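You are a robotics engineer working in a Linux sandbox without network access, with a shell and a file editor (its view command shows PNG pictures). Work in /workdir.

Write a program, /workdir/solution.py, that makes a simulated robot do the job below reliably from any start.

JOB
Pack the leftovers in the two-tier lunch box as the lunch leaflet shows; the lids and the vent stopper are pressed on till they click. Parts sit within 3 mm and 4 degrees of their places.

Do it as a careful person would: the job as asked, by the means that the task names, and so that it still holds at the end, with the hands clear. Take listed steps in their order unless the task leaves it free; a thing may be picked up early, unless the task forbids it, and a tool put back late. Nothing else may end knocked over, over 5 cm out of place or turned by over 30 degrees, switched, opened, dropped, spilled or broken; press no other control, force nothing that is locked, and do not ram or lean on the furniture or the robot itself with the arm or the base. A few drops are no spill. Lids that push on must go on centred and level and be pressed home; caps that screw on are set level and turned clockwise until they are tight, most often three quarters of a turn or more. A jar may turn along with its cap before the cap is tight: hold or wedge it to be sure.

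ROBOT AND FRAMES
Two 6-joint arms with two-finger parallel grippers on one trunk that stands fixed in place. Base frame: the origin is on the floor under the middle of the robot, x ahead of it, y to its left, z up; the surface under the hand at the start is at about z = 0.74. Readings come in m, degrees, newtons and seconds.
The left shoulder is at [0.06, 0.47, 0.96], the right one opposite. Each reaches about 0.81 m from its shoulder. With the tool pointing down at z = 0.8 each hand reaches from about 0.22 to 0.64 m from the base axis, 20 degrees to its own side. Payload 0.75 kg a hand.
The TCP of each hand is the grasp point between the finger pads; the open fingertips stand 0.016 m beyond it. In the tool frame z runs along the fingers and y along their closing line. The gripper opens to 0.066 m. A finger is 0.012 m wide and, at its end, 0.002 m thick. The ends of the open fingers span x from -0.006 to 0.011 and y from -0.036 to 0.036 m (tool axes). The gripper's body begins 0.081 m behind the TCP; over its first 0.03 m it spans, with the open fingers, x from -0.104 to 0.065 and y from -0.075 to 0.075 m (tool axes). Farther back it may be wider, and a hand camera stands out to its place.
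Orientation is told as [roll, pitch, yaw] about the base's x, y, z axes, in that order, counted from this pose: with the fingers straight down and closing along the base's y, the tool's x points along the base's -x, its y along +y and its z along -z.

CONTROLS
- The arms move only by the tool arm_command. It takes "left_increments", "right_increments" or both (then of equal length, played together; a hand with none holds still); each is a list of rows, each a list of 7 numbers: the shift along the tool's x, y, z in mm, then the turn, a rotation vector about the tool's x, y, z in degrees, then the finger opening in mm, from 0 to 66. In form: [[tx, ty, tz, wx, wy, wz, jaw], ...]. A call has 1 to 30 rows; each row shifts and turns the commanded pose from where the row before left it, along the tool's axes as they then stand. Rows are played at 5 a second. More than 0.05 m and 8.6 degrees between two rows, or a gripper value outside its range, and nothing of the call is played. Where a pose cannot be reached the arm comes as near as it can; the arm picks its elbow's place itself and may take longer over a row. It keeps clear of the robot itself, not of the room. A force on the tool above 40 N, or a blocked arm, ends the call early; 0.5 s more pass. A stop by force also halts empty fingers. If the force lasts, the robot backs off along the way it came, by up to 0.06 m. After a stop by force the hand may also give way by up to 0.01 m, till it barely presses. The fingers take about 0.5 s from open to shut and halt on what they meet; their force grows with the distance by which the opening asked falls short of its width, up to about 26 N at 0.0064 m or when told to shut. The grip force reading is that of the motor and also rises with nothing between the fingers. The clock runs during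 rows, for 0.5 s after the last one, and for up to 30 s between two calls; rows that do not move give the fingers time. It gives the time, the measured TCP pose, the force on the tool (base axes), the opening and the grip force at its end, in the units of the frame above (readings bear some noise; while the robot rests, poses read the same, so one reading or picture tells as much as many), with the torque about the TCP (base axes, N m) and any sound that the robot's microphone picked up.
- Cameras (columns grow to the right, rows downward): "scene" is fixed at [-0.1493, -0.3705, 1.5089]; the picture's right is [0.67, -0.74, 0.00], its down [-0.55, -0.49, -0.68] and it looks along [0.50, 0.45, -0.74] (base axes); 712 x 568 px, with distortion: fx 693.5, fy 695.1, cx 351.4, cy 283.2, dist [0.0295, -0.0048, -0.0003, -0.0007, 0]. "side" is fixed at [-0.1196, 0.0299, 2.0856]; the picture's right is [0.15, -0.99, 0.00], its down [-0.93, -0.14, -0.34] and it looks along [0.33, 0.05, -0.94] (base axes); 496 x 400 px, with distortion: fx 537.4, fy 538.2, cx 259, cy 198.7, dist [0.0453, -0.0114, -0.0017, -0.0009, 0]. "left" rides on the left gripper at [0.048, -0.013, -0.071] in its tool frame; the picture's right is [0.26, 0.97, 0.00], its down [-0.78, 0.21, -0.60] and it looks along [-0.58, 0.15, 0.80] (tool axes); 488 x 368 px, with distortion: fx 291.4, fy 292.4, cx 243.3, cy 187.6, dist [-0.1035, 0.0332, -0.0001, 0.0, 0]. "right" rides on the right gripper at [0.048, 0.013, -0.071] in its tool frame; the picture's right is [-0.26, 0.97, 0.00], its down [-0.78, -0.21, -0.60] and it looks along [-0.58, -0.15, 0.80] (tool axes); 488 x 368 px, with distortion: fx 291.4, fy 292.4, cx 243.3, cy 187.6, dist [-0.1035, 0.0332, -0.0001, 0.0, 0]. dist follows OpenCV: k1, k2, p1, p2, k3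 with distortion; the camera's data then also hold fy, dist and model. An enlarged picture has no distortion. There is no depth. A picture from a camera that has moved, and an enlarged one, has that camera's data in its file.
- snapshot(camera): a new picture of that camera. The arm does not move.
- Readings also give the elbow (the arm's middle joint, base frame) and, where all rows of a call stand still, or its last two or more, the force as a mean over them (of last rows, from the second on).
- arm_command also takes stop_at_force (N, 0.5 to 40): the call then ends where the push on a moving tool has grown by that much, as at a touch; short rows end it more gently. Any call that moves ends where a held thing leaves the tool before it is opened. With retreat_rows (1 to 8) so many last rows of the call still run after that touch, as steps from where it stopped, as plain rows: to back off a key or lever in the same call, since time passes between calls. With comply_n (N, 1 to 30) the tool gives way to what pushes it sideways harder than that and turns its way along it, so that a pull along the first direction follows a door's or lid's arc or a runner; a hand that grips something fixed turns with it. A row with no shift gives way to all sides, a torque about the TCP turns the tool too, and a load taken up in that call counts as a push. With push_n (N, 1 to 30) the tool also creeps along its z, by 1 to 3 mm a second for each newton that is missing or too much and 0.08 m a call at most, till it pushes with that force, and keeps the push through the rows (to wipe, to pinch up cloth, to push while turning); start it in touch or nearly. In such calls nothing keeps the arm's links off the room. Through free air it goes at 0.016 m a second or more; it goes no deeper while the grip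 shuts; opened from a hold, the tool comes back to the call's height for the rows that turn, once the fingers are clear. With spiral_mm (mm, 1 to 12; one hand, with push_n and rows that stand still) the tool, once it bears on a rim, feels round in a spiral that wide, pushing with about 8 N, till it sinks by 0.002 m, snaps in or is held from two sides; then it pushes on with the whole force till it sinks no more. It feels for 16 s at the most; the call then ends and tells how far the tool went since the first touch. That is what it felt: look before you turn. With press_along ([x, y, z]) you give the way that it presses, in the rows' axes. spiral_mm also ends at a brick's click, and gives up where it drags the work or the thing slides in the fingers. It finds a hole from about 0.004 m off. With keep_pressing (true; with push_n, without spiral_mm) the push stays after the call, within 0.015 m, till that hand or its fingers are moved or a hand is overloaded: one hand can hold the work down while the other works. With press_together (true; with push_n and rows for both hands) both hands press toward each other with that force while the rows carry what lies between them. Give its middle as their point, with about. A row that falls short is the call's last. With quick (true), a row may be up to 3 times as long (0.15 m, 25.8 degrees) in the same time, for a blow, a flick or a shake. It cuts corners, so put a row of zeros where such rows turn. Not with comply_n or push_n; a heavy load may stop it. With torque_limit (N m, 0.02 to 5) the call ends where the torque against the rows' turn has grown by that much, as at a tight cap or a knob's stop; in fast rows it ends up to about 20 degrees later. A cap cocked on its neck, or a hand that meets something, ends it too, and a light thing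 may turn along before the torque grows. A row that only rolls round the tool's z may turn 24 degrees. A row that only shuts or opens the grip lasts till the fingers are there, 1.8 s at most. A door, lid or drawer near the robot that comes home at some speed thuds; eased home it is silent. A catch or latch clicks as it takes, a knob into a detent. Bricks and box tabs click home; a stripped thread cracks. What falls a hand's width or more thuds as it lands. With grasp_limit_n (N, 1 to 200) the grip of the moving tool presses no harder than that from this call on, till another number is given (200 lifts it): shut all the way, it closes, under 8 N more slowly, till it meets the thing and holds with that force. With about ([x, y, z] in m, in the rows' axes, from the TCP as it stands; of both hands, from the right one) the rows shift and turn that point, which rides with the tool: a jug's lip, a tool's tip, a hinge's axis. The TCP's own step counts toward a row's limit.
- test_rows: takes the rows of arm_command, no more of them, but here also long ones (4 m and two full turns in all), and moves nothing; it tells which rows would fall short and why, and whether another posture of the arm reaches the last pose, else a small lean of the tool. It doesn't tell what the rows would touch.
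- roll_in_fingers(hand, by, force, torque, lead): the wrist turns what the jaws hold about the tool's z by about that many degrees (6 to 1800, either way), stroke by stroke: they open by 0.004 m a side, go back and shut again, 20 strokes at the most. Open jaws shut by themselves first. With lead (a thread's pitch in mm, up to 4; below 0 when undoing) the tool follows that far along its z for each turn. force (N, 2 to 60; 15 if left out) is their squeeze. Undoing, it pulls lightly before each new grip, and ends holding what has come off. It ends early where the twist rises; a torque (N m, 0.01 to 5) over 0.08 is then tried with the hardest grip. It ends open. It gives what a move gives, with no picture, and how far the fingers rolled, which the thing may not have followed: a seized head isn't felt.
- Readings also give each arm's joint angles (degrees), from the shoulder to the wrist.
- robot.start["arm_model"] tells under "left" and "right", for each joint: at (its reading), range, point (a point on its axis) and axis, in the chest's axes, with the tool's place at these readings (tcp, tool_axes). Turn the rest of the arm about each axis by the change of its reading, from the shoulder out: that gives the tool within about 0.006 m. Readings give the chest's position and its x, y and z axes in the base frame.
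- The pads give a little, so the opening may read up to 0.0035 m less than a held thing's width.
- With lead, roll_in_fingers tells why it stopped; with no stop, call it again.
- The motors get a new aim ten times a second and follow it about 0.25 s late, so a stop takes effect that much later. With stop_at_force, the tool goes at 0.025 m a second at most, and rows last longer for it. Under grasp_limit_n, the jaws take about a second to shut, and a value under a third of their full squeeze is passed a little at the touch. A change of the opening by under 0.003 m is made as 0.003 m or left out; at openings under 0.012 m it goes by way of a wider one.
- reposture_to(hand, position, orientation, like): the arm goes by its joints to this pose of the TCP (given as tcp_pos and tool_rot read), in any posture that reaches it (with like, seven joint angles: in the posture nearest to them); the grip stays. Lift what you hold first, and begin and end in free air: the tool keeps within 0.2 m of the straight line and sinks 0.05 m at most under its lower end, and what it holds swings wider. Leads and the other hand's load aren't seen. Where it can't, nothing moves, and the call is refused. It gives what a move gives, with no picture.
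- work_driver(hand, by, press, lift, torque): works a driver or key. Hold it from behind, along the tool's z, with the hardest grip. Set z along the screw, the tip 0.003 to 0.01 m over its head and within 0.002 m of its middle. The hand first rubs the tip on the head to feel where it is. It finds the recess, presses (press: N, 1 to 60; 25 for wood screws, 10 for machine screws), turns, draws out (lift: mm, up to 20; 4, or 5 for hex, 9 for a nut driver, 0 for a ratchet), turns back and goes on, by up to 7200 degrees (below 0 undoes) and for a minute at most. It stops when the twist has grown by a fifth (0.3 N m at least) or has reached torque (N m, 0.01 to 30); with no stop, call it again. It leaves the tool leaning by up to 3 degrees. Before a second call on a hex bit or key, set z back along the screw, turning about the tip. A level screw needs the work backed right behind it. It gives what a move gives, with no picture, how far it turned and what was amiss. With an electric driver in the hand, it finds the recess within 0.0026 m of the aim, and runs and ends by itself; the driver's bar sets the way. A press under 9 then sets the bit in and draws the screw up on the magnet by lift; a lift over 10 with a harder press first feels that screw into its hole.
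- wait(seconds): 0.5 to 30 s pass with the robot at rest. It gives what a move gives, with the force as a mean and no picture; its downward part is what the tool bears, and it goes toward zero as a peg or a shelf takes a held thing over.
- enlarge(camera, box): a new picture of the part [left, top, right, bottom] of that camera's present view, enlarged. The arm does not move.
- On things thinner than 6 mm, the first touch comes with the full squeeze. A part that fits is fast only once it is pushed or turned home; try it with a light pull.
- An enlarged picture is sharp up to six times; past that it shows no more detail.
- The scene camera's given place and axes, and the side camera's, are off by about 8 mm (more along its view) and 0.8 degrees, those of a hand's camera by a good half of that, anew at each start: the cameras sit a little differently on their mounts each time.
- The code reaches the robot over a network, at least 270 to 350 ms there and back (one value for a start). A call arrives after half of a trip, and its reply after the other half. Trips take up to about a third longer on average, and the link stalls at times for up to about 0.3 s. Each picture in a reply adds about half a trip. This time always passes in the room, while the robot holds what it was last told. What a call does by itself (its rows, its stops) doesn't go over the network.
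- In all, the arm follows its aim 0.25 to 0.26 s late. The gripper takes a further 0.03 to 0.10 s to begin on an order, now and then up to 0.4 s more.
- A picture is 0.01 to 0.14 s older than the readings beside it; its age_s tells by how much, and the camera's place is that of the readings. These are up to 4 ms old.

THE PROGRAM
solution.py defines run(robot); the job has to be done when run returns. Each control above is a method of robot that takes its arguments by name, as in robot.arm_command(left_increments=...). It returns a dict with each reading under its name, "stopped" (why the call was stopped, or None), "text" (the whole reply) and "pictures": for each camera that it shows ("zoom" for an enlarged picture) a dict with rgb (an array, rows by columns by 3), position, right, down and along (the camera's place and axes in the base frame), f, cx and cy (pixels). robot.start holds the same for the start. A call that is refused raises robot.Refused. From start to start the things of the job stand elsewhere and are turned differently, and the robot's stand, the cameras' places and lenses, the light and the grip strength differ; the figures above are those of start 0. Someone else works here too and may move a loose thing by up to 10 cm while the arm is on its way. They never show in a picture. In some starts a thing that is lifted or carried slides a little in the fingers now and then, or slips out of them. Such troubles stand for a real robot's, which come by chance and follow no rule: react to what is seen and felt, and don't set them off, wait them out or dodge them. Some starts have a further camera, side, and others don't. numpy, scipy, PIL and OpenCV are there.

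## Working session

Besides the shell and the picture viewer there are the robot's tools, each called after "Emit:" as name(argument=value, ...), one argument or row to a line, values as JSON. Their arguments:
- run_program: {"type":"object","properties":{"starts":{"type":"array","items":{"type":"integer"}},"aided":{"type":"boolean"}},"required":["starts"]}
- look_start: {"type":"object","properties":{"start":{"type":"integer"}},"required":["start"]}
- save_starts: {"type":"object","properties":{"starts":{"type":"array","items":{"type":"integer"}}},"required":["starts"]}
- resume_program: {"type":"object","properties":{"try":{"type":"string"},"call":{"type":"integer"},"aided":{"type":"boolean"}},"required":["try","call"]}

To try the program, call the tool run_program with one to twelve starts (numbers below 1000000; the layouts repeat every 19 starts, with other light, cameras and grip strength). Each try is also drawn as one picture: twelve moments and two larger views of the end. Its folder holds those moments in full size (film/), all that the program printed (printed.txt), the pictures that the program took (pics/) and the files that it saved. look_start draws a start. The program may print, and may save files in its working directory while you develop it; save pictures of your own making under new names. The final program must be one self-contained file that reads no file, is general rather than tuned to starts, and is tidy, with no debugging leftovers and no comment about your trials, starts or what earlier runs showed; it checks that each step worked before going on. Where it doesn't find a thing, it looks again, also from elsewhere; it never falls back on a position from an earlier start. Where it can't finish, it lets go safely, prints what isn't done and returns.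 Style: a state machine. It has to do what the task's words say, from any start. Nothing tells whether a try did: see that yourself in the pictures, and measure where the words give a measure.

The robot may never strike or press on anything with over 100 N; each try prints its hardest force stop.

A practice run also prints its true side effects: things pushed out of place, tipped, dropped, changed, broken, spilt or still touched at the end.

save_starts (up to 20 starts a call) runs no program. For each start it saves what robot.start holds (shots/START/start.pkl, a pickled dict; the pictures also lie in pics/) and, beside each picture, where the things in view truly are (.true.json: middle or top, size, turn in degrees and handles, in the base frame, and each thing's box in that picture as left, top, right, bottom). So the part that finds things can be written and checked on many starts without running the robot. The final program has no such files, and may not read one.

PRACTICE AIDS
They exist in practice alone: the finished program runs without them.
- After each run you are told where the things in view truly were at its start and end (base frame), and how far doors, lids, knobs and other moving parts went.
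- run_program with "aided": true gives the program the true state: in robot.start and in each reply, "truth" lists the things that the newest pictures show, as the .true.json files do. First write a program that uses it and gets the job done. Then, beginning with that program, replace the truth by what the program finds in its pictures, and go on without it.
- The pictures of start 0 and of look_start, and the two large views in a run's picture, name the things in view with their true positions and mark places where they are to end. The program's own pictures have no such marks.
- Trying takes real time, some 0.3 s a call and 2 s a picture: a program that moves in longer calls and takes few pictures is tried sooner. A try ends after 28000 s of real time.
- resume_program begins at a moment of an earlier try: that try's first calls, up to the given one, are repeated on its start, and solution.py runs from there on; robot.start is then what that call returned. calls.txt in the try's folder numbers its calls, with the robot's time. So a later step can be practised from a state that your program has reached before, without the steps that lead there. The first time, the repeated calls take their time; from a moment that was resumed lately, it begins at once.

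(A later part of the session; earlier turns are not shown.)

```bash
cd /workdir && for s in 3 1 6 8 10 12 14 15 17 18; do echo "== $s"; grep -E "RESULT|OFF|AUDIT|JAM|SETBACK|MISSES|EXC|HEARD|STOPPED" runs/022_start$s/dev.txt | cut -c1-170 | awk 'NR<=22'; done
```

```text
== 3
  RESULT upper tier [-0.3 -0.5 47.9] yaw 0.4 TRUE [ 0.  0. 48.] yaw 0 tilt 0 corr 0 setb 0
  JAM 122 entry 25 (0.5 -0.8 22.6|0.1 -0.0 -0.0) F [-5.8  5.7 -1.2]
  RESULT fluted cup [51.6 31.2 10. ] yaw 0.0 TRUE [51.5 31.9  9.5] yaw 0 tilt 0 corr 0 setb 0
  OFF fluted cup [ 51.8 -29.2  10. ] yaw 0.0 TRUE [ 52.5 -29.1   9.5] yaw 0 tilt 0
  OFF fluted cup [ 49.8 -32.3  10. ] yaw 0.0 TRUE [ 49.6 -32.1   9.5] yaw 0 tilt 0
  RESULT fluted cup [ 50.3 -30.5  10. ] yaw 0.0 TRUE [ 50.5 -30.1   9.5] yaw 0 tilt 0 corr 2 setb 0
  RESULT plum [53.1 29.6 10. ] yaw 0.0 TRUE [51.5 29.9 14.1] yaw 0 tilt 0 corr 0 setb 0
  MISSES plum 0.12 1.00 [373.18  92.18 813.52] [[0.428, 0.089, 0.817], [0.411, 0.162, 1.008]]
  MISSES plum 0.00 0.50 [373.18  92.18 813.52] [[0.428, 0.089, 0.817], [0.353, 0.172, 1.001]]
  MISSES plum 0.00 1.00 [373.18  92.18 813.52] [[0.428, 0.089, 0.817], [0.344, 0.09, 0.994]]
  SETBACK 1 check plum -> search call 381
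  OFF plum [ 51.7 -26.8  10. ] yaw 0.0 TRUE [51.  29.8 14.1] yaw 0 tilt 0
  SETBACK 2 choose plum -> search call 387
  SETBACK 3 choose plum -> sweep call 393
  EXC OutOfReach  ['sweep', 'tour', 'move', 'line']
  SETBACK 4 sweep plum -> recover call 413
  SETBACK 5 choose plum -> search call 417
  SETBACK 6 choose plum -> sweep call 423
  SETBACK 7 choose plum -> search call 460
  SETBACK 8 choose plum -> search call 466
  SETBACK 9 choose plum -> sweep call 473
  SETBACK 10 choose plum -> search call 510
== 1
  RESULT upper tier [-0.7 -2.  47.9] yaw 0.7 TRUE [-1. -1. 48.] yaw 0 tilt 0 corr 0 setb 0
  RESULT fluted cup [50.8 30.6 10. ] yaw 0.0 TRUE [50.5 30.1  9.5] yaw 0 tilt 0 corr 0 setb 0
  RESULT fluted cup [ 50.7 -30.3  10. ] yaw 0.0 TRUE [ 50.5 -30.9   9.5] yaw 0 tilt 0 corr 0 setb 0
  RESULT plum [54.6 29.5 10. ] yaw 0.0 TRUE [53.5 29.1 14.1] yaw 0 tilt 0 corr 0 setb 0
  AUDIT fluted cup [53.3 29.4 10. ] yaw 0.0 TRUE [53.5 29.1  9.5] yaw 0 tilt 0 plan
  RESULT fluted cup [50.9 31.6 10. ] yaw 0.0 TRUE [51.6 31.1  9.5] yaw 0 tilt 0 corr 0 setb 0
  RESULT plum [ 53.8 -33.1  10. ] yaw 0.0 TRUE [ 52.4 -32.9  14.1] yaw 0 tilt 0 corr 0 setb 0
  HEARD 281 snap
  RESULT lid [-0.  -1.2 45.2] yaw 0.3  corr 0 setb 0
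  HEARD 349 snap
  RESULT vent stopper [ 0.3  0.3 29. ] yaw 0.0  corr 0 setb 0
== 6
  RESULT upper tier [-1.   0.2 48. ] yaw 0.1 TRUE [ 0. -1. 48.] yaw 0 tilt 0 corr 0 setb 0
  SETBACK 1 grasp fluted cup -> search call 90
  RESULT fluted cup [50.  31.1 10. ] yaw 0.0 TRUE [50.5 30.9  9.5] yaw 0 tilt 0 corr 0 setb 1
  JAM 191 entry 37 (1.3 2.6 19.0|0.7 -0.3 0.1) F [-4.5 -8.7  0.6]
  RESULT fluted cup [ 50.5 -31.5  10. ] yaw 0.0 TRUE [ 51.6 -31.1   9.5] yaw 0 tilt 0 corr 0 setb 0
  RESULT plum [52.9 29.  10. ] yaw 0.0 TRUE [51.5 28.9 14.1] yaw 0 tilt 0 corr 0 setb 0
  RESULT plum [ 56.2 -31.3  10. ] yaw 0.0 TRUE [ 54.6 -31.1  14.1] yaw 0 tilt 0 corr 0 setb 0
  AUDIT fluted cup [ 54.8 -30.9  10. ] yaw 0.0 TRUE [ 55.6 -31.    9.5] yaw 0 tilt 0 plan
  RESULT fluted cup [ 50.5 -31.3  10. ] yaw 0.0 TRUE [ 51.6 -31.1   9.5] yaw 0 tilt 0 corr 0 setb 0
  HEARD 374 snap
  RESULT lid [-1.1  0.9 45.1] yaw 0.4  corr 0 setb 0
  HEARD 465 snap
  RESULT vent stopper [ 0.3 -0.2 29. ] yaw 0.0  corr 0 setb 0
== 8
  RESULT upper tier [-0.3 -0.8 48. ] yaw 0.1 TRUE [ 0.1 -1.  48. ] yaw 0 tilt 0 corr 0 setb 0
  OFF fluted cup [54.1 28.2 10. ] yaw 0.0 TRUE [54.6 28.9  9.5] yaw 0 tilt 0
  RESULT fluted cup [50.9 31.5 10. ] yaw 0.0 TRUE [51.4 32.7  9.5] yaw 0 tilt 0 corr 1 setb 0
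  RESULT fluted cup [ 50.5 -30.   10. ] yaw 0.0 TRUE [ 51.1 -30.2   9.5] yaw 0 tilt 0 corr 0 setb 0
  RESULT plum [54.2 30.7 10. ] yaw 0.0 TRUE [53.  29.9 14.1] yaw 0 tilt 0 corr 0 setb 0
  MISSES plum 0.00 1.00 [344.6   69.08 813.82] [[0.402, 0.064, 0.817], [0.331, 0.05, 0.817]]
  MISSES plum 0.00 1.00 [344.6   69.08 813.82] [[0.402, 0.064, 0.817], [0.331, 0.05, 0.817]]
  MISSES plum 0.00 1.00 [344.6   69.08 813.82] [[0.402, 0.064, 0.817], [0.331, 0.05, 0.817]]
  SETBACK 1 check plum -> search call 266
  OFF plum [ 51.9 -30.6  10. ] yaw 0.0 TRUE [ 69.5 -40.6  14.1] yaw 0 tilt 0
  SETBACK 2 plan plum -> search call 273
  SETBACK 3 plan plum -> search call 280
  SETBACK 4 plan plum -> search call 288
  SETBACK 5 plan plum -> search call 295
  SETBACK 6 plan plum -> search call 302
  SETBACK 7 plan plum -> search call 309
  SETBACK 8 plan plum -> search call 317
  SETBACK 9 plan plum -> search call 325
  SETBACK 10 plan plum -> search call 334
  SETBACK 11 plan plum -> finish call 342
== 10
  RESULT upper tier [-1.3 -0.8 47.9] yaw 0.5 TRUE [-1.  0. 48.] yaw 0 tilt 0 corr 0 setb 0
  OFF fluted cup [49.  30.9 10. ] yaw 0.0 TRUE [49.  31.   9.5] yaw 0 tilt 0
  RESULT fluted cup [50.2 30.5 10. ] yaw 0.0 TRUE [50.  31.   9.5] yaw 0 tilt 0 corr 1 setb 0
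  RESULT fluted cup [ 49.6 -30.4  10. ] yaw 0.0 TRUE [ 50.  -30.    9.5] yaw 0 tilt 0 corr 0 setb 0
  RESULT plum [55.6 28.6 10. ] yaw 0.0 TRUE [54.  29.  14.1] yaw 0 tilt 0 corr 0 setb 0
  RESULT plum [ 57.2 -33.4  10. ] yaw 0.0 TRUE [ 56.  -32.   14.1] yaw 0 tilt 0 corr 0 setb 0
  AUDIT fluted cup [ 55.6 -31.2   9.9] yaw 0.0 TRUE [ 56.  -31.    9.5] yaw 0 tilt 0 plan
  RESULT fluted cup [ 50.8 -30.8  10. ] yaw 0.0 TRUE [ 51.  -31.    9.5] yaw 0 tilt 0 corr 0 setb 0
  HEARD 364 snap
  RESULT lid [ 0.1  0.5 45. ] yaw 0.0  corr 0 setb 0
  HEARD 459 snap
  RESULT vent stopper [ 0.3 -0.1 29. ] yaw 0.0  corr 0 setb 0
== 12
  RESULT upper tier [ 0.7  0.9 48. ] yaw 0.2 TRUE [ 0.1 -1.  48. ] yaw -1 tilt 0 corr 0 setb 0
  RESULT fluted cup [ 51.6 -31.   10. ] yaw 0.0 TRUE [ 51.5 -30.8   9.5] yaw 0 tilt 0 corr 0 setb 0
  JAM 131 entry 25 (1.4 0.4 13.6|0.4 -0.2 -0.1) F [-0.3 -2.1  0. ]
  RESULT fluted cup [52.1 31.6 10. ] yaw 0.0 TRUE [51.9 32.6  9.5] yaw 0 tilt 0 corr 0 setb 0
  RESULT plum [ 50.8 -32.4  10. ] yaw 0.0 TRUE [ 50.5 -30.9  14.1] yaw 0 tilt 0 corr 0 setb 0
  RESULT plum [49.8 29.8 10. ] yaw 0.0 TRUE [48.1 30.2 14.1] yaw 0 tilt 0 corr 0 setb 0
  HEARD 268 snap
  RESULT lid [-1.  -0.2 45.1] yaw -0.0  corr 0 setb 0
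  HEARD 331 snap
  RESULT vent stopper [-0.2 -0.4 29. ] yaw 0.0  corr 0 setb 0
== 14
  RESULT upper tier [ 0.4  2.7 48. ] yaw 0.1 TRUE [-1.  -0.1 48. ] yaw 1 tilt 0 corr 0 setb 0
  RESULT fluted cup [51.2 31.5 10. ] yaw 0.0 TRUE [52.4 31.7  9.5] yaw 0 tilt 0 corr 0 setb 0
  RESULT fluted cup [ 52.5 -30.3  10. ] yaw 0.0 TRUE [ 52.9 -30.5   9.5] yaw 0 tilt 0 corr 0 setb 0
  MISSES plum 0.00 1.00 [423.6   18.5  813.43] [[0.347, -0.02, 1.008], [0.439, -0.344, 0.759]]
  MISSES plum 0.12 1.00 [426.47  15.08 813.44] [[0.311, -0.06, 0.991], [0.439, -0.344, 0.759]]
  SETBACK 1 check plum -> search call 173
  OFF plum [54.5 28.7 10. ] yaw 0.0 TRUE [-44.3 -66.  188.1] yaw 0 tilt 16
  HEARD 175 thud, thud
  SETBACK 2 choose plum -> search call 180
  SETBACK 3 choose plum -> sweep call 186
  EXC OutOfReach  ['sweep', 'tour', 'move', 'line']
  SETBACK 4 sweep plum -> recover call 206
  SETBACK 5 choose plum -> search call 210
  SETBACK 6 choose plum -> sweep call 216
  EXC OutOfReach  ['sweep', 'tour', 'move', 'line']
  SETBACK 7 sweep plum -> recover call 236
  SETBACK 8 choose plum -> search call 240
  SETBACK 9 choose plum -> sweep call 246
  EXC OutOfReach  ['sweep', 'tour', 'move', 'line']
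  SETBACK 10 sweep plum -> recover call 266
  SETBACK 11 choose plum -> finish call 270
== 15
  RESULT upper tier [ 2.   0.7 48. ] yaw 0.1 TRUE [ 1.  -0.1 48. ] yaw 0 tilt 0 corr 0 setb 0
  RESULT fluted cup [51.1 30.5 10. ] yaw 0.0 TRUE [51.3 31.5  9.5] yaw 0 tilt 0 corr 0 setb 0
  RESULT fluted cup [ 51.3 -30.   10. ] yaw 0.0 TRUE [ 52.1 -29.7   9.5] yaw 0 tilt 0 corr 0 setb 0
  RESULT plum [53.2 32.3 10. ] yaw 0.0 TRUE [51.4 32.5 14.1] yaw 0 tilt 0 corr 0 setb 0
  MISSES plum 0.00 1.00 [295.04 -19.44 813.6 ] [[0.36, -0.014, 0.817], [0.295, -0.42, 0.982]]
  MISSES plum 0.00 1.00 [295.04 -19.44 813.6 ] [[0.36, -0.014, 0.817], [0.294, -0.421, 0.981]]
  MISSES plum 0.00 1.00 [295.04 -19.44 813.6 ] [[0.36, -0.014, 0.817], [0.294, -0.421, 0.981]]
  SETBACK 1 check plum -> search call 220
  OFF plum [ 52.4 -30.7  10. ] yaw 0.0 TRUE [51.4 32.5 14.1] yaw 0 tilt 0
  SETBACK 2 choose plum -> search call 230
  SETBACK 3 choose plum -> sweep call 240
  HEARD 255 thud
  EXC OutOfReach  ['sweep', 'tour', 'move', 'line']
  SETBACK 4 sweep plum -> recover call 259
  SETBACK 5 choose plum -> search call 263
  MISSES upper tier 0.88 0.14 [322.4   33.77 815.71] [[0.324, 0.035, 0.815]]
  SETBACK 6 preview plum -> find_box call 275
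  MISSES upper tier 0.88 0.13 [322.36  33.64 815.71] [[0.324, 0.035, 0.815]]
  SETBACK 7 preview plum -> find_box call 289
  RESULT plum [ 53.3 -33.8  10. ] yaw 0.0 TRUE [ 53.8 -32.8  10.1] yaw 0 tilt 139 corr 0 setb 7
  MISSES fluted cup 0.00 1.00 [294.72 -18.02 810.17] [[0.359, -0.014, 0.809], [0.436, -0.171, 0.755]]
  SETBACK 1 audit fluted cup -> search call 336
== 17
  RESULT upper tier [-0.8 -0.6 47.9] yaw 0.2 TRUE [-0.  0. 48.] yaw -1 tilt 0 corr 0 setb 0
  OFF fluted cup [48.9 28.9 10. ] yaw 0.0 TRUE [49.2 29.3  9.5] yaw 0 tilt 0
  OFF fluted cup [49.5 32.5 10. ] yaw 0.0 TRUE [49.8 33.4  9.5] yaw 0 tilt 0
  OFF fluted cup [51.8 34.1 10. ] yaw 0.0 TRUE [52.7 34.7  9.5] yaw 0 tilt 0
  RESULT fluted cup [50.  30.9 10. ] yaw 0.0 TRUE [50.  31.4  9.5] yaw 0 tilt 0 corr 3 setb 0
  RESULT fluted cup [ 50.3 -31.2  10. ] yaw 0.0 TRUE [ 50.5 -30.9   9.5] yaw 0 tilt 0 corr 0 setb 0
  JAM 300 entry 17 (0.6 1.0 7.3|0.1 -0.3 0.1) F [-5.8 -9.  -0.7]
  RESULT plum [55.8 29.3 10. ] yaw 0.0 TRUE [54.2 29.8 14.1] yaw 0 tilt 0 corr 0 setb 0
  AUDIT fluted cup [53.  29.4 10. ] yaw 0.0 TRUE [53.2 29.7  9.5] yaw 0 tilt 0 plan
  RESULT fluted cup [50.8 31.4 10. ] yaw 0.0 TRUE [51.  31.5  9.5] yaw 0 tilt 0 corr 0 setb 0
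  MISSES plum 0.44 1.00 [417.39  64.12 814.3 ] [[0.416, 0.068, 0.817], [0.463, -0.246, 0.759]]
  SETBACK 1 audit plum -> search call 345
  AUDIT plum [53.4 31.7 10. ] yaw 0.0 TRUE [52.  31.6 14.1] yaw 0 tilt 0 search
  RESULT plum [53.5 31.7  9.7] yaw 0.0 TRUE [52.  31.6 14.1] yaw 0 tilt 0 corr 0 setb 1
  JAM 378 entry 21 (0.8 2.0 8.9|0.3 -0.2 0.1) F [-5.1 -8.7 -1.5]
  MISSES plum 0.00 1.00 [356.12  73.41 814.29] [[0.422, 0.07, 0.817], [0.373, 0.062, 0.817]]
  MISSES plum 0.00 1.00 [356.12  73.41 814.29] [[0.422, 0.07, 0.817], [0.373, 0.062, 0.817]]
  MISSES plum 0.00 1.00 [356.12  73.41 814.29] [[0.422, 0.07, 0.817], [0.373, 0.062, 0.817]]
  SETBACK 1 check plum -> search call 407
  OFF plum [ 50.  -30.3  10. ] yaw 0.0 TRUE [ 62.4 -10.5  14.1] yaw 0 tilt 0
  RESULT plum [ 47.7 -37.2  10. ] yaw 0.0 TRUE [ 47.4 -37.   14.1] yaw 0 tilt 0 corr 0 setb 1
  AUDIT fluted cup [ 48.6 -34.8   9.9] yaw 0.0 TRUE [ 49.2 -34.8   9.5] yaw 0 tilt 0 plan
== 18
  RESULT upper tier [-1.1  1.2 48. ] yaw 0.2 TRUE [ 0.  0. 48.] yaw 0 tilt 0 corr 0 setb 0
  RESULT fluted cup [ 49.9 -31.5  10. ] yaw 0.0 TRUE [ 50.4 -31.5   9.5] yaw 0 tilt 0 corr 0 setb 0
  RESULT fluted cup [50.9 30.5 10. ] yaw 0.0 TRUE [50.9 30.7  9.5] yaw 0 tilt 0 corr 0 setb 0
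  RESULT plum [ 49.9 -33.   10. ] yaw 0.0 TRUE [ 49.4 -32.4  14.1] yaw 0 tilt 0 corr 0 setb 0
  AUDIT fluted cup [ 49.1 -32.9  10.1] yaw 0.0 TRUE [ 49.3 -33.4   9.5] yaw 0 tilt 0 plan
  RESULT fluted cup [ 50.4 -31.7  10. ] yaw 0.0 TRUE [ 51.4 -31.6   9.5] yaw 0 tilt 0 corr 0 setb 0
  MISSES plum 0.00 1.00 [378.15  84.86 813.72] [[0.382, 0.023, 0.817], [0.293, -0.427, 0.982]]
  MISSES plum 0.00 1.00 [378.15  84.86 813.72] [[0.382, 0.023, 0.817], [0.293, -0.427, 0.982]]
  MISSES plum 0.00 1.00 [378.15  84.86 813.72] [[0.382, 0.023, 0.817], [0.293, -0.427, 0.982]]
  SETBACK 1 check plum -> search call 239
  OFF plum [51.6 30.  10. ] yaw 0.0 TRUE [ 51.4 -31.6  14.1] yaw 0 tilt 0
  HEARD 242 thud, thud, thud, thud
  SETBACK 2 choose plum -> search call 245
  SETBACK 3 choose plum -> sweep call 252
  EXC OutOfReach  ['sweep', 'tour', 'move', 'line']
  SETBACK 4 sweep plum -> recover call 256
  EXC OutOfReach  ['recover', 'withdraw', 'move', 'line']
  SETBACK 5 recover plum -> recover call 258
  EXC OutOfReach  ['recover', 'withdraw', 'move', 'line']
  SETBACK 6 recover plum -> recover call 260
  EXC OutOfReach  ['recover', 'withdraw', 'move', 'line']
  SETBACK 7 recover plum -> recover call 262
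```

```bash
cd /workdir && cat src/30_shapes.py
```

```text
# ---------------------------------------------------------------- shapes (sizes are given in mm)

def rings(*profile, count=32):
    """Points of a round body from (radius, height) pairs."""
    angles = np.arange(count) * 2 * np.pi / count
    return MM * np.vstack([np.c_[r * np.cos(angles), r * np.sin(angles), np.full(count, z)] for r, z in profile])


def block(length, width, bottom, top, corner=0.1):
    """Points of an upright block with rounded corners."""
    arcs = rings((1000, 0), (1000, 0), count=16) @ turn(UP * np.pi / 16).T
    points = arcs * corner + np.sign(arcs) * (length / 2 - corner, width / 2 - corner, 0)
    points[:, 2] = np.repeat((bottom, top), 16)
    return points * MM


def ball(radius, height):
    angles = np.linspace(-80, 80, 13) * DEG
    return rings(*zip(radius * np.cos(angles), height / 2 * (1 + np.sin(angles))))


def lump(contour, *profile):
    """Points of a body from its contour and (scale, height) pairs."""
    return MM * np.vstack([np.c_[np.multiply(contour, scale), np.full(len(contour), z)] for scale, z in profile])


def basin(length, width, floor, top, wall):
    """Walls and bottom of an open box. The bottom is set low, since fingers may come near it."""
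    return [block(length, width, floor - 6, floor - FLOOR_SLACK / MM),
            *(block(wall, width, 0, top) + (side * (length - wall) / 2 * MM, 0, 0) for side in (1, -1)),
            *(block(length, wall, 0, top) + (0, side * (width - wall) / 2 * MM, 0) for side in (1, -1))]


def finger(gap, side, lengths=(0, 38), play=0.0):
    """Corners of a finger in the tool frame, at some lengths behind its tip."""
    return MM * np.array([(x, side * (gap / 2 / MM + y), 16 - h) for h in lengths
                          for x in (-1.0 - 0.325 * h, np.interp(h, (0, 54, 64), (9.3, 20.4, 30)))
                          for y in (0.083 * h - 0.15, min(0.1 + 0.424 * h, 29) + play)])


def hand_points(gap):
    """Points on the hand in the tool frame, and the room that each of them needs."""
    fingers = np.vstack([finger(gap, side, range(0, 82, 2), 1.2) for side in (1, -1)])
    body = [(x, y, -81) for x in np.linspace(-104, 65, 7) for y in np.linspace(-75, 75, 7)]
    body += [(x, y, -125) for x in (-104, -20, 65) for y in (-75, 0, 75)] + [(55, 20, -66), (55, -20, -66)]
    rest = np.vstack([np.multiply(body, MM), rings((60, -200), count=8)])
    return np.vstack([fingers, rest]), np.r_[np.zeros(len(fingers)), np.full(len(rest), 4 * MM)]


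FLOOR_SLACK = 4 * MM
TIP = np.array([4.0, 0.0, 16.0]) * MM  # midway between the ends of the fingers, in the tool frame
DIRECTIONS = np.vstack([UP, -UP, rings(*((1000 * np.cos(a), 1000 * np.sin(a)) for a in np.arange(-2, 3) * 30 * DEG),
                                       count=16)])
SLIGHT, MODERATE, STEEP = (0, 10, 20), (0, 10, 20, 28), (0, 10, 20, 28, 36, 44)


class Hold:
    """How a kind of thing is gripped: its width, the squeeze in N, and tool poses in the thing's frame."""

    def __init__(self, width, squeeze, centre, depth, pitches, rolls=(0,), yaws=(0,), lowest=2.0, sway=0.0):
        self.width, self.squeeze, self.grips = width * MM, squeeze, []
        self.sway = sway * DEG  # how far it may tilt in the fingers, where that can be seen
        pitches, rolls = (sorted({a * sign for a in angles for sign in (1, -1)}) for angles in (pitches, rolls))
        for angles in product(yaws, pitches, rolls):
            self.add(centre, depth, tool_rotation(*np.radians(angles)), lowest)

    def add(self, centre, depth, rotation, lowest=2.0):
        """The fingers end depth beyond the centre, but stay lowest above the underside."""
        tips = np.vstack([finger(self.width + 6 * MM, side, (0,)) for side in (1, -1)]) - TIP
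        spare = centre[2] - lowest + (tips @ rotation[2]).min() / MM
        reach = UP * min(depth, spare / -rotation[2, 2]) * MM
        self.grips.append(pose(np.multiply(centre, MM) + rotation @ (reach - TIP), rotation))


class Press:
    """How a part is pressed home: the fingertips, gap apart, bear on its top. It stands proud till it clicks."""

    def __init__(self, top, gap, proud):
        self.gap, self.proud, self.grips = gap * MM, proud * MM, []
        for pitch in (4, -4, 12, -12, 20, -20):
            rotation = tool_rotation(0.0, pitch * DEG)
            corner = TIP - (5 * MM * np.sign(rotation[2, 0]), 0, 0)
            self.grips.append(pose(top * MM * UP - rotation @ corner, rotation))


class Kind:
    """Look and size of one kind of thing. Its frame stands on the middle of its underside."""

    def __init__(self, name, colour, parts, period=None, roughness=0.1, solids=None, floor=None, hold=None,
                 press=None, lying=False, crest=-1, glossy=False):
        self.name, self.colour, self.hold, self.press = name, colour, hold, press
        self.parts = parts if isinstance(parts, list) else [parts]  # convex bodies that show in its colour
        self.points = np.vstack(self.parts)
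        self.period = period  # turn after which it looks the same; None if it is round
        self.roughness = roughness * MM  # how far its outline strays from the model
        self.crest = crest * MM  # height from which on its outline stands out from its shadow
        self.glossy = glossy  # its sides lose their colour when they are seen at a slant
        self.floor = floor and floor * MM  # height at which things stand in it
        self.bodies = solids or self.parts  # convex bodies that make it up
        self.solids = [(points.min(0), points.max(0), (points @ DIRECTIONS.T).max(0)) for points in self.bodies]
        self.bulk = np.vstack(self.bodies)
        self.size = np.r_[2 * np.abs(self.bulk[:, :2]).max(0), self.bulk[:, 2].max()]
        self.middle = UP * self.size[2] / 2
        self.rests = [np.eye(4)]
        if lying:
            self.rests.append(pose((0, self.size[2] / 2, self.size[1] / 2), turn((np.pi / 2, 0, 0))))
        # Moves that leave it looking the same.
        self.twins = [flat_pose(0, 0, 0, yaw) for yaw in np.arange(0, 2 * np.pi - DEG, period or 15 * DEG)]
        if lying and period:
            self.twins += [twin @ pose(2 * self.middle, turn((np.pi, 0, 0))) for twin in self.twins]

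    @cached_property
    def footprint(self):
        """Points on and within its outline as seen from above."""
        hull = cv2.convexHull(self.bulk[:, :2].astype(np.float32))
        grid = product(*(np.linspace(-0.499, 0.499, int(size / (18 * MM)) + 2) * size for size in self.size[:2]))
        points = np.array([*hull[:, 0], *(point for point in grid if cv2.pointPolygonTest(hull, point, False) > 0)])
        return np.c_[points, np.zeros(len(points))]


class Thing:
    def __init__(self, kind, where):
        self.kind, self.pose = kind, where
        self.packed = self.inspected = False

    @property
    def colour(self):
        return IN_THE_BOX.get(self.kind.colour, self.kind.colour) if self.packed else self.kind.colour

    @property
    def middle(self):
        return apply(self.pose, self.kind.middle)

    @property
    def points(self):
        return apply(self.pose, self.kind.bulk)


# ---------------------------------------------------------------- the things of the job

FIRM, GENTLE = 200, 4
FLANGE = MM * np.array([(x, side * (10 - bevel), z) for bevel, z in ((2, 0), (0, 4.5), (0, 31.5), (2, 36))
                        for x in (57.5, 61.5 - bevel) for side in (1, -1)])
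CHICKEN_CONTOUR = [(35.6, 0), (34.2, 7), (27.3, 12.9), (19, 18.3), (6.3, 19.3), (-5.7, 19.4), (-18.3, 18.3),
                   (-27.9, 13.5), (-32.2, 6.7), (-34.2, 0), (-34.2, -7.2), (-30, -14.5), (-19.5, -19.5),
                   (-6.1, -20.8), (6.3, -19.2), (17.4, -16.8), (26.9, -12.8), (34, -7)]
SHEET = MM * np.array([(x, y, z) for x, z in ((0, 4), (148, 261)) for y in (-210, 210)])
SHEET_FOOT = block(195, 420, 0, 3) + (97.5 * MM, 0, 0)

WALL = 2.5
RIM = block(196 - WALL, 130 - WALL, 54, 54, 7 - WALL / 2)  # the middle line of a tier's rim
LOWER_TIER = Kind("lower tier", "teal", block(196, 130, 0, 54, 7), np.pi, 0.3, basin(196, 130, 4, 54, WALL), 4,
                  crest=53)
UPPER_TIER = Kind("upper tier", "cream", block(196, 130, 6, 54, 7), np.pi, 0.3, basin(196, 130, 10, 54, WALL), 10,
                  Hold(WALL, FIRM, (0, 63.75, 36), 3, SLIGHT, yaws=(0, 180), sway=3), crest=53)
BOX_LID = Kind("lid", "teal", block(196, 130, 9, 12, 2), np.pi, 0.2,
               [block(196, 130, 0, 12), block(70, 22, 12, 30), rings((8.5, 30), (8.5, 36.5))],
               hold=Hold(22, FIRM, (0, 0, 20), 5, SLIGHT, lowest=14.5, sway=2), press=Press(12, 27, 3.5), crest=11)
DIVIDER = Kind("divider", "orange", [block(117, 3, 0.2, 35.8), FLANGE, FLANGE * (-1, 1, 1)], np.pi, 0.3,
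               hold=Hold(3, FIRM, (-28, 0, 22), 3, SLIGHT, sway=1), lying=True, glossy=True)
CHICKEN = Kind("chicken piece", "roast", lump(CHICKEN_CONTOUR, (0.75, 0), (1, 7), (1, 14), (0.8, 19), (0.5, 22)),
               2 * np.pi, 0.45, hold=Hold(40, GENTLE, (-2, -0.6, 10.5), 6, SLIGHT, (0, 7, 14, 17, 24), (0, 180)))
SPINACH = Kind("spinach clump", "green", rings((11, 0), (15.3, 4), (17, 9.5), (14.5, 14), (8, 16)), roughness=0.8,
               hold=Hold(33, GENTLE, (0, 0, 8), 5, STEEP, (0, 7), lowest=3))
RICE = Kind("rice ball", "rice", rings((15, 0), (19.8, 6), (20.7, 14), (19.8, 22), (16, 30), (8, 32)), roughness=0.7,
            hold=Hold(42, GENTLE, (0, 0, 17), 4, STEEP, (0, 7)))
POT = Kind("sauce pot", "sauce", rings((17.8, 25.9), (17.8, 26)), solids=[rings((19, 0), (19, 26))],
           hold=Hold(38, 7, (0, 0, 18), 2, STEEP))
POT_LID = Kind("pot lid", "pink", rings((22.5, 0), (22.5, 11)), hold=Hold(45, 7, (0, 0, 6), 3, MODERATE),
               press=Press(11, 0, 1.2))
SEALED_POT = Kind("closed pot", "pink", rings((22.5, 19), (22.5, 30)), hold=Hold(45, 7, (0, 0, 24.5), 3, STEEP),
                  solids=[*POT.bodies, rings((22.5, 19), (22.5, 30))])
CUP = Kind("fluted cup", "yellow", rings((24.5, 22.9), (24.5, 23)), roughness=0.3, solids=[rings((17.5, 0), (24.5, 23))],
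           hold=Hold(49, GENTLE, (0, 0, 21), 6, STEEP))
PLUM = Kind("plum", "purple", ball(15.3, 30), hold=Hold(31, GENTLE, (0, 0, 15), 3, STEEP))
STOPPER = Kind("vent stopper", "orange", [rings((10.5, 7.5), (10.5, 18), (9.5, 19)), rings((3.6, 0), (5, 2), (5, 8))],
               hold=Hold(21, 7, (0, 0, 13), 3, STEEP, lowest=8.5), press=Press(19, 0, 1.3), lying=True)
TRAY = Kind("tray", "plain", block(319, 289, 6, 10, 17), np.pi, 1.0, basin(319, 289, 4, 10, 9), 4)
MAT = Kind("mat", "plain", block(322, 300, 6, 10, 17), np.pi, 1.0, basin(322, 300, 4, 10, 9), 4)
LEAFLET = Kind("leaflet", "plain", [SHEET, SHEET_FOOT], 2 * np.pi, 1.0, [np.vstack([SHEET, SHEET_FOOT])])
DECK = Kind("deck", "black", block(344, 1200, 0, 833))
COVERS, FIXTURES = (UPPER_TIER, BOX_LID), (TRAY, MAT, LEAFLET, DECK)

# What lies on its side is stood up with the tool leaning one way before and the other way after.
for lean in (38 * DEG, 52 * DEG):
    for side in (1, -1):
        STOPPER.hold.add((0, 0, 13), 3, tool_rotation(0.0, side * lean), 8.5)
        DIVIDER.hold.add((59.4, side * (2.9 + 5.2 * np.cos(lean)), 22), 0, tool_rotation(np.pi / 2, side * lean))
```

```bash
cd /workdir && cat src/60_planning.py && grep -h -A1 "> plan plum" runs/022_start*/dev.txt | grep leg
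```

```text
# ---------------------------------------------------------------- planning

RELEASE = 3.5 * MM  # the fingers let go with this much play
HOVER_ROOM = 14 * MM
NEAR_BODY = 0.31
RELAY_COST, BARE_TABLE_COST = 3.0, 3.0
SIGHT = np.array([0.0, -0.27, 1.0])  # a line of sight, in the camera's axes, that passes well clear of the fingers


def backed(tool, distance):
    """A tool pose, drawn back along the fingers."""
    return tool @ pose(-distance * UP)


def tool_pose(x, y, z, yaw, pitch):
    return pose((x, y, z), tool_rotation(yaw * DEG, pitch * DEG))


def parking(arm):
    return tool_pose(0.30, 0.42 * arm.outward, 1.0, -35 * arm.outward, 5)


def release_opening(hold):
    return max(hold.width + RELEASE, 13 * MM)


class Leg:
    """One carry by one arm: the thing, taken as its twin, is set down at place.

    The last leg ends at the thing's goal. A short one only shifts it there from close by.
    """

    def __init__(self, arm, twin, grip, opening, place, cost):
        self.arm, self.twin, self.grip, self.opening, self.place, self.cost = arm, twin, grip, opening, place, cost
        self.last, self.short = True, False


class Planner:
    """Chooses arms, grips and ways."""

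    def __init__(self, scene, arms):
        self.scene, self.arms = scene, arms
        # After a setback the costs are shaken by whim, so that another grip or view gets its turn.
        self.whim, self.dice = 0.0, np.random.default_rng(0)

    def room(self, tools, gap, ignore=(), load=None):
        """Least distance from the hand, and the points of its load, to the things, for each tool pose."""
        points, radii = hand_points(gap)
        if load is not None:
            points, radii = np.vstack([points, load]), np.r_[radii, np.zeros(len(load))]
        world = points @ np.swapaxes(tools[..., :3, :3], -1, -2) + tools[..., None, :3, 3]
        return (self.scene.clearance(world, ignore, 19 * MM) - radii).min(-1)

    def make_way(self, arm):
        """Parks the other arm."""
        for other in self.arms:
            if other is not arm and norm((other.tool - parking(other))[:3, 3]) > 60 * MM:
                other.follow(self.way(other, parking(other)))

    def reaches(self, arm, target, opening):
        """Whether an arm can come down to a pose, also by the robot's own word where its body is near."""
        try:
            path = arm.line([raised(target, 80 * MM), target], 60 * MM)
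        except OutOfReach:
            return False
        if target[0, 3] > NEAR_BODY:
            return True
        self.make_way(arm)
        return arm.allows(path, opening)

    def awkwardness(self, arm, tools, gap, ignore):
        """A cost for each tool pose, which is infinite where the arm cannot work from it."""
        lean = np.arccos(np.clip(-tools[..., 2, 2], -1, 1))
        wrist = tools[..., :3, 3] - arm.WRIST * tools[..., :3, 2] - arm.shoulder
        reach = np.maximum(np.linalg.norm(wrist, axis=-1), np.linalg.norm(wrist + 60 * MM * UP, axis=-1))
        roll = wrap(np.arctan2(-tools[..., 0, 1], tools[..., 1, 1]) - np.arctan2(wrist[..., 1], wrist[..., 0]))
        cost = (lean / (20 * DEG)) ** 2 + (np.maximum(reach - 0.555, 0) / 0.025) ** 2 + (roll / (170 * DEG)) ** 4
        cost += self.whim * self.dice.random(cost.shape)
        cost[(lean > 55 * DEG) | (reach > arm.SPAN - 4 * MM) | (np.abs(roll) > 160 * DEG)] = np.inf
        possible = np.isfinite(cost)
        if possible.any():
            lifted = tools[possible] + (pose(25 * MM * UP) - np.eye(4))
            room = np.min([self.room(at, gap, ignore) for at in (tools[possible], backed(tools[possible], 50 * MM), lifted)], 0)
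            cost[possible] += np.where(room > 0.3 * MM, (np.maximum(5 * MM - room, 0) / (2.5 * MM)) ** 2, np.inf)
        return cost

    def options(self, arm, kind, where, gap, ignore):
        """Tool poses and their costs for a thing at a pose, by grip and twin."""
        tools = where @ np.array(kind.twins)[None] @ np.array(kind.hold.grips)[:, None]
        return tools, self.awkwardness(arm, tools, gap, ignore)

    def picks(self, arm, kind, where, ignore):
        """Like options, with a wide or else a narrow opening, which is returned too."""
        wide, narrow = min(WIDE_OPEN, kind.hold.width + 14 * MM), release_opening(kind.hold) + 2 * MM
        tools, costs = self.options(arm, kind, where, wide, ignore)
        tight = self.options(arm, kind, where, narrow, ignore)[1] + 1.5 if costs.max() > 1.5 else costs
        return tools, np.minimum(costs, tight), np.where(costs <= tight, wide, narrow)

    def places(self, arm, kind, where, ignore):
        opening = release_opening(kind.hold)
        tools, costs = self.options(arm, kind, where, opening, ignore)
        return tools, costs, np.full(costs.shape, opening)

    def best_leg(self, arm, kind, picks, places, bound=np.inf):
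        """The cheapest pair of a pick and a place with the same grip, or None if none costs less than bound."""
        while True:
            totals = picks[1].min(1) + places[1].min(1)
            grip = totals.argmin()
            if totals[grip] >= bound:
                return None
            pick, place = (grip, picks[1][grip].argmin()), (grip, places[1][grip].argmin())
            if not self.reaches(arm, picks[0][pick], picks[2][pick]):
                picks[1][pick] = np.inf
            elif not self.reaches(arm, places[0][place], places[2][place]):
                places[1][place] = np.inf
            else:
                return Leg(arm, kind.twins[pick[1]], kind.hold.grips[grip], picks[2][pick],
                           places[0][place] @ inverse(kind.hold.grips[grip]), totals[grip])

    def spots(self, thing, arms, goal, count=2):
        """Free places, well apart, where a thing can be left for some arms; best on the tray or the mat."""
        scene, kind = self.scene, thing.kind
        known = np.vstack([other.points[:, :2] for other in scene.things if other.kind not in (DECK, LEAFLET)])
        border = cv2.convexHull(known.astype(np.float32))
        grid = product(*(np.arange(low, high, 15 * MM) for low, high in zip(known.min(0), known.max(0))))
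        ranked = []
        for x, y in grid:
            reach = max(norm(arm.shoulder[:2] - (x, y)) for arm in arms)
            if reach < 0.68 and cv2.pointPolygonTest(border, (x, y), True) > kind.size[0] / 2:
                basin = scene.under((x, y, 1.0), thing)
                if basin is None or basin.kind in FIXTURES:
                    cost = max(reach, 0.52) + 0.05 * norm(thing.middle[:2] - (x, y))
                    ranked.append((cost, x, y, scene.ground((x, y, 1.0), thing)))
        ranked.sort()
        outline = kind.footprint + 5 * MM * UP
        found = []
        for yaw in yaw_of(goal) + np.arange(0, kind.period or 0.1, np.pi / 4):
            wheres = np.array([flat_pose(x, y, z, yaw) for _, x, y, z in ranked]).reshape(-1, 4, 4)
            points = outline @ wheres[:, :3, :3].transpose(0, 2, 1) + wheres[:, None, :3, 3]
            wheres = wheres[scene.free(points, thing)]
            bare = wheres[:, 2, 3] < TABLE_Z + MM
            for group in (wheres[~bare], wheres[bare]):
                for _ in range(count):
                    found += list(group[:1])
                    group = group[np.linalg.norm((group - group[:1])[:, :2, 3], axis=1) > 40 * MM]
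        return found

    def plan(self, thing, goal, bed=()):
        """The next leg that takes a thing toward its goal, or None. The fingers may touch the things in bed."""
        kind, ignore = thing.kind, [thing]
        picks = {arm: self.picks(arm, kind, thing.pose, ignore) for arm in self.arms}
        places = {arm: self.places(arm, kind, goal, [thing, *bed]) for arm in self.arms}
        upright = tilt_of(thing.pose) < 30 * DEG
        legs = [self.best_leg(arm, kind, picks[arm], places[arm]) for arm in self.arms if upright]
        best = min(filter(None, legs), key=lambda leg: leg.cost, default=None)
        for first, second in product(self.arms, repeat=2):
            least = picks[first][1].min() + places[second][1].min() + RELAY_COST
            for spot in self.spots(thing, (first, second), goal) if least < (best.cost if best else np.inf) else ():
                toll = RELAY_COST + BARE_TABLE_COST * (spot[2, 3] < TABLE_Z + MM)
                bound = (best.cost if best else np.inf) - toll
                if least - RELAY_COST >= bound:
                    continue
                onward = self.best_leg(second, kind, self.picks(second, kind, spot, ignore), places[second],
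                                       bound - picks[first][1].min())
                leg = onward and self.best_leg(first, kind, picks[first], self.places(first, kind, spot, ignore),
                                               bound - onward.cost)
                if leg:
                    best, leg.last = leg, False
                    leg.cost += onward.cost + toll
        return best

    def touch(self, thing):
        """The best arm to press a thing home, and the tool's pose in the thing's frame."""
        kind, choices = thing.kind, []
        grips = (np.array(kind.twins)[None] @ np.array(kind.press.grips)[:, None]).reshape(-1, 4, 4)
        for arm in self.arms:
            costs = self.awkwardness(arm, thing.pose @ grips, kind.press.gap, self.scene.all_of(kind))
            choices += [(cost, arm, grip) for cost, grip in zip(costs, grips) if cost < np.inf]
        for _, arm, grip in sorted(choices, key=lambda choice: choice[0]):
            if self.reaches(arm, thing.pose @ grip, kind.press.gap):
                return arm, grip
        raise OutOfReach()

    def vantages(self, point, distance):
        """Up to three arms and tool poses for looking down on a point: from above first, then from other sides."""
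        arm = min(self.arms, key=lambda arm: norm(arm.shoulder - point))
        tools = np.array([pose(rotation=tool_rotation(yaw * DEG, pitch * DEG))
                          for yaw in range(-180, 180, 15) for pitch in range(-30, 25, 6)])
        cameras = tools @ arm.mount
        sights = cameras[:, :3, :3] @ SIGHT / norm(SIGHT)
        tools[:, :3, 3] = point - distance * sights - cameras[:, :3, 3]
        costs, slants = self.awkwardness(arm, tools, WIDE_OPEN, ()), np.arccos(-sights[:, 2])
        yaws = np.array([yaw_of(tool) for tool in tools])
        for usual_slant in (15 * DEG, 45 * DEG, 45 * DEG):
            ranked = np.argsort(costs + (slants / usual_slant) ** 2)[:np.isfinite(costs).sum()]
            best = next((index for index in ranked if self.reaches(arm, tools[index], WIDE_OPEN)), None)
            if best is None:
                return
            yield arm, tools[best]
            costs[(np.abs(wrap(yaws - yaws[best])) < 70 * DEG) | (sights @ sights[best] > np.cos(15 * DEG))] = np.inf

    def hover(self, tool, gap, load):
        """The lowest pose straight above a tool pose from which on the hand and its load stay well clear."""
        return self.first_clear([raised(tool, height) for height in np.arange(0, 160, 2) * MM], gap, load)

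    def stand_off(self, tool):
        """Likewise along the fingers, for the empty hand at any opening."""
        return self.first_clear([backed(tool, back) for back in np.arange(24, 160, 4) * MM], WIDE_OPEN, TIP[None])

    def afar(self, tool, load):
        """A pose well back from a tool pose, for a first view of the place."""
        tools = np.array([backed(tool, 110 * MM), backed(tool, 70 * MM), raised(tool, 60 * MM)])
        return tools[np.minimum(self.room(tools, WIDE_OPEN, load=load), 9 * MM).argmax()]

    def first_clear(self, tools, gap, load):
        near = self.room(np.array(tools), gap, self.scene.all_of(DECK, LEAFLET), load) < HOVER_ROOM
        return tools[min(len(tools) - 1, np.flatnonzero(near).max(initial=-1) + 1)]

    def way(self, arm, target):
        """Joint readings that take the hand and its load over all things to a pose."""
        load = arm.load_points
        points = np.vstack([hand_points(WIDE_OPEN)[0], *([load] if arm.load else [])])
        skyline = max(thing.points[:, 2].max() for thing in self.scene.things if thing.kind not in FIXTURES)
        ways = []
        for inward, lift in product((0.0, 0.1, -0.08), (22 * MM, 60 * MM)):
            ends = [raised(end, max(0.0, skyline + lift - apply(end, points)[:, 2].min())) for end in (arm.tool, target)]
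            corners = [ends[0], *(shifted(end, (-inward, 0, 0)) for end in ends if inward), ends[1]]
            try:
                rise, whole = len(arm.line(corners[:1], 35 * MM)), arm.line([*corners, target], 35 * MM)
                across = whole[max(0, rise - 2):len(arm.line(corners, 35 * MM))]
            except OutOfReach:
                continue
            room = self.room(np.array([arm.true_tool(q) for q in across]), WIDE_OPEN, load=load).min()
            if room > 8 * MM:
                return whole
            ways.append((room, whole))
        room, whole = max(ways, key=lambda way: way[0], default=(-1.0, None))
        if room < 0:
            raise OutOfReach()
        return whole
  leg right last cost 1.5 pick [  0.   -10.    35.98] place [383.01  32.71 838.54] [  0.   -10.    45.49] open 45 cpu 0.6
  leg right last cost 0.5 pick [  0.   -10.    55.43] place [322.29  31.56 834.53] [  0.   -10.    15.48] open 45 cpu 0.5
  leg right last cost 4.4 pick [  0.   -28.    38.46] place [424.04  73.1  838.32] [ -0.   -28.    59.37] open 45 cpu 0.7
  leg right last cost 4.1 pick [ 0.   20.   60.42] place [366.17  68.46 831.79] [ -0.    20.   -75.68] open 45 cpu 0.6
  leg right last cost 0.7 pick [ -0.   -10.    31.81] place [435.44 -24.03 838.18] [  0.   -10.    55.32] open 45 cpu 0.6
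  leg right last cost 2.8 pick [  0.   -20.    25.04] place [439.63  36.43 834.26] [  0.   -20.    55.34] open 45 cpu 0.4
  leg right last cost 2.0 pick [ -0.   -20.    20.98] place [422.9   17.73 838.13] [  0.   -20.    52.84] open 45 cpu 0.6
  leg right last cost 0.1 pick [ 0.    0.   30.48] place [360.4  -14.62 837.71] [  0.     0.   -10.52] open 45 cpu 0.6
  leg right last cost 0.0 pick [ 0.    0.   14.54] place [298.58 -16.56 833.72] [-0.    0.   34.47] open 45 cpu 0.5
  leg right last cost 0.9 pick [ 0.    0.   31.76] place [291.5  -20.56 833.72] [  -0.    -0.  -175.5] open 45 cpu 0.7
  leg right last cost 1.3 pick [ 0.    0.   31.76] place [291.16 -19.63 833.71] [   0.      0.   -160.74] open 45 cpu 0.6
  leg right last cost 0.8 pick [0.   0.   1.76] place [291.37 -16.43 833.71] [  0.     0.   154.43] open 45 cpu 0.6
  leg right last cost 3.9 pick [  0.   -20.    28.13] place [416.55  66.42 839.06] [  0.   -20.    54.27] open 45 cpu 0.8
  leg right last cost 3.4 pick [ 0.   20.   34.91] place [356.55  64.98 832.27] [  0.    20.   -80.69] open 45 cpu 0.6
  leg left last cost 5.0 pick [  0.   -20.   -36.29] place [354.85  73.11 834.95] [  0.   -20.    -5.57] open 45 cpu 0.4
  leg right last cost 1.0 pick [  0.   -10.    26.63] place [383.23  25.18 838.35] [ -0.   -10.    64.93] open 45 cpu 0.5
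  leg right last cost 3.3 pick [  0.   -20.    18.01] place [377.58  84.81 834.4 ] [  0.   -20.    65.03] open 45 cpu 0.5
  leg right relay cost 5.3 pick [ 0.    0.   37.84] place [ 330.86 -102.18  772.  ] [ 0.    0.   59.38] open 45 cpu 1.0
  leg left last cost 2.3 pick [  0.   -20.   -60.62] place [435.51  90.45 838.24] [ -0.   -20.   -45.95] open 45 cpu 0.7
  leg right relay cost 5.3 pick [ 0.    0.   11.21] place [ 330.86 -101.9   772.  ] [ 0.   0.  59.4] open 45 cpu 1.0
  leg left last cost 2.3 pick [ -0.  -20.  -60.6] place [373.42  91.96 834.23] [ -0.   -20.    -0.97] open 45 cpu 0.6
  leg right last cost 4.1 pick [ -0.   -28.    33.39] place [409.81  75.42 837.79] [ -0.   -28.    58.95] open 45 cpu 0.8
  leg right last cost 3.7 pick [ 0.   20.   32.84] place [350.47  70.15 831.27] [  0.    20.   -76.03] open 45 cpu 0.8
  leg right last cost 3.4 pick [ -0.   -20.    35.33] place [406.28  66.68 838.57] [  0.   -20.    57.62] open 45 cpu 0.6
  leg right last cost 2.8 pick [  0.   -20.    25.57] place [345.04  69.29 834.55] [ -0.   -20.   102.64] open 45 cpu 0.4
```

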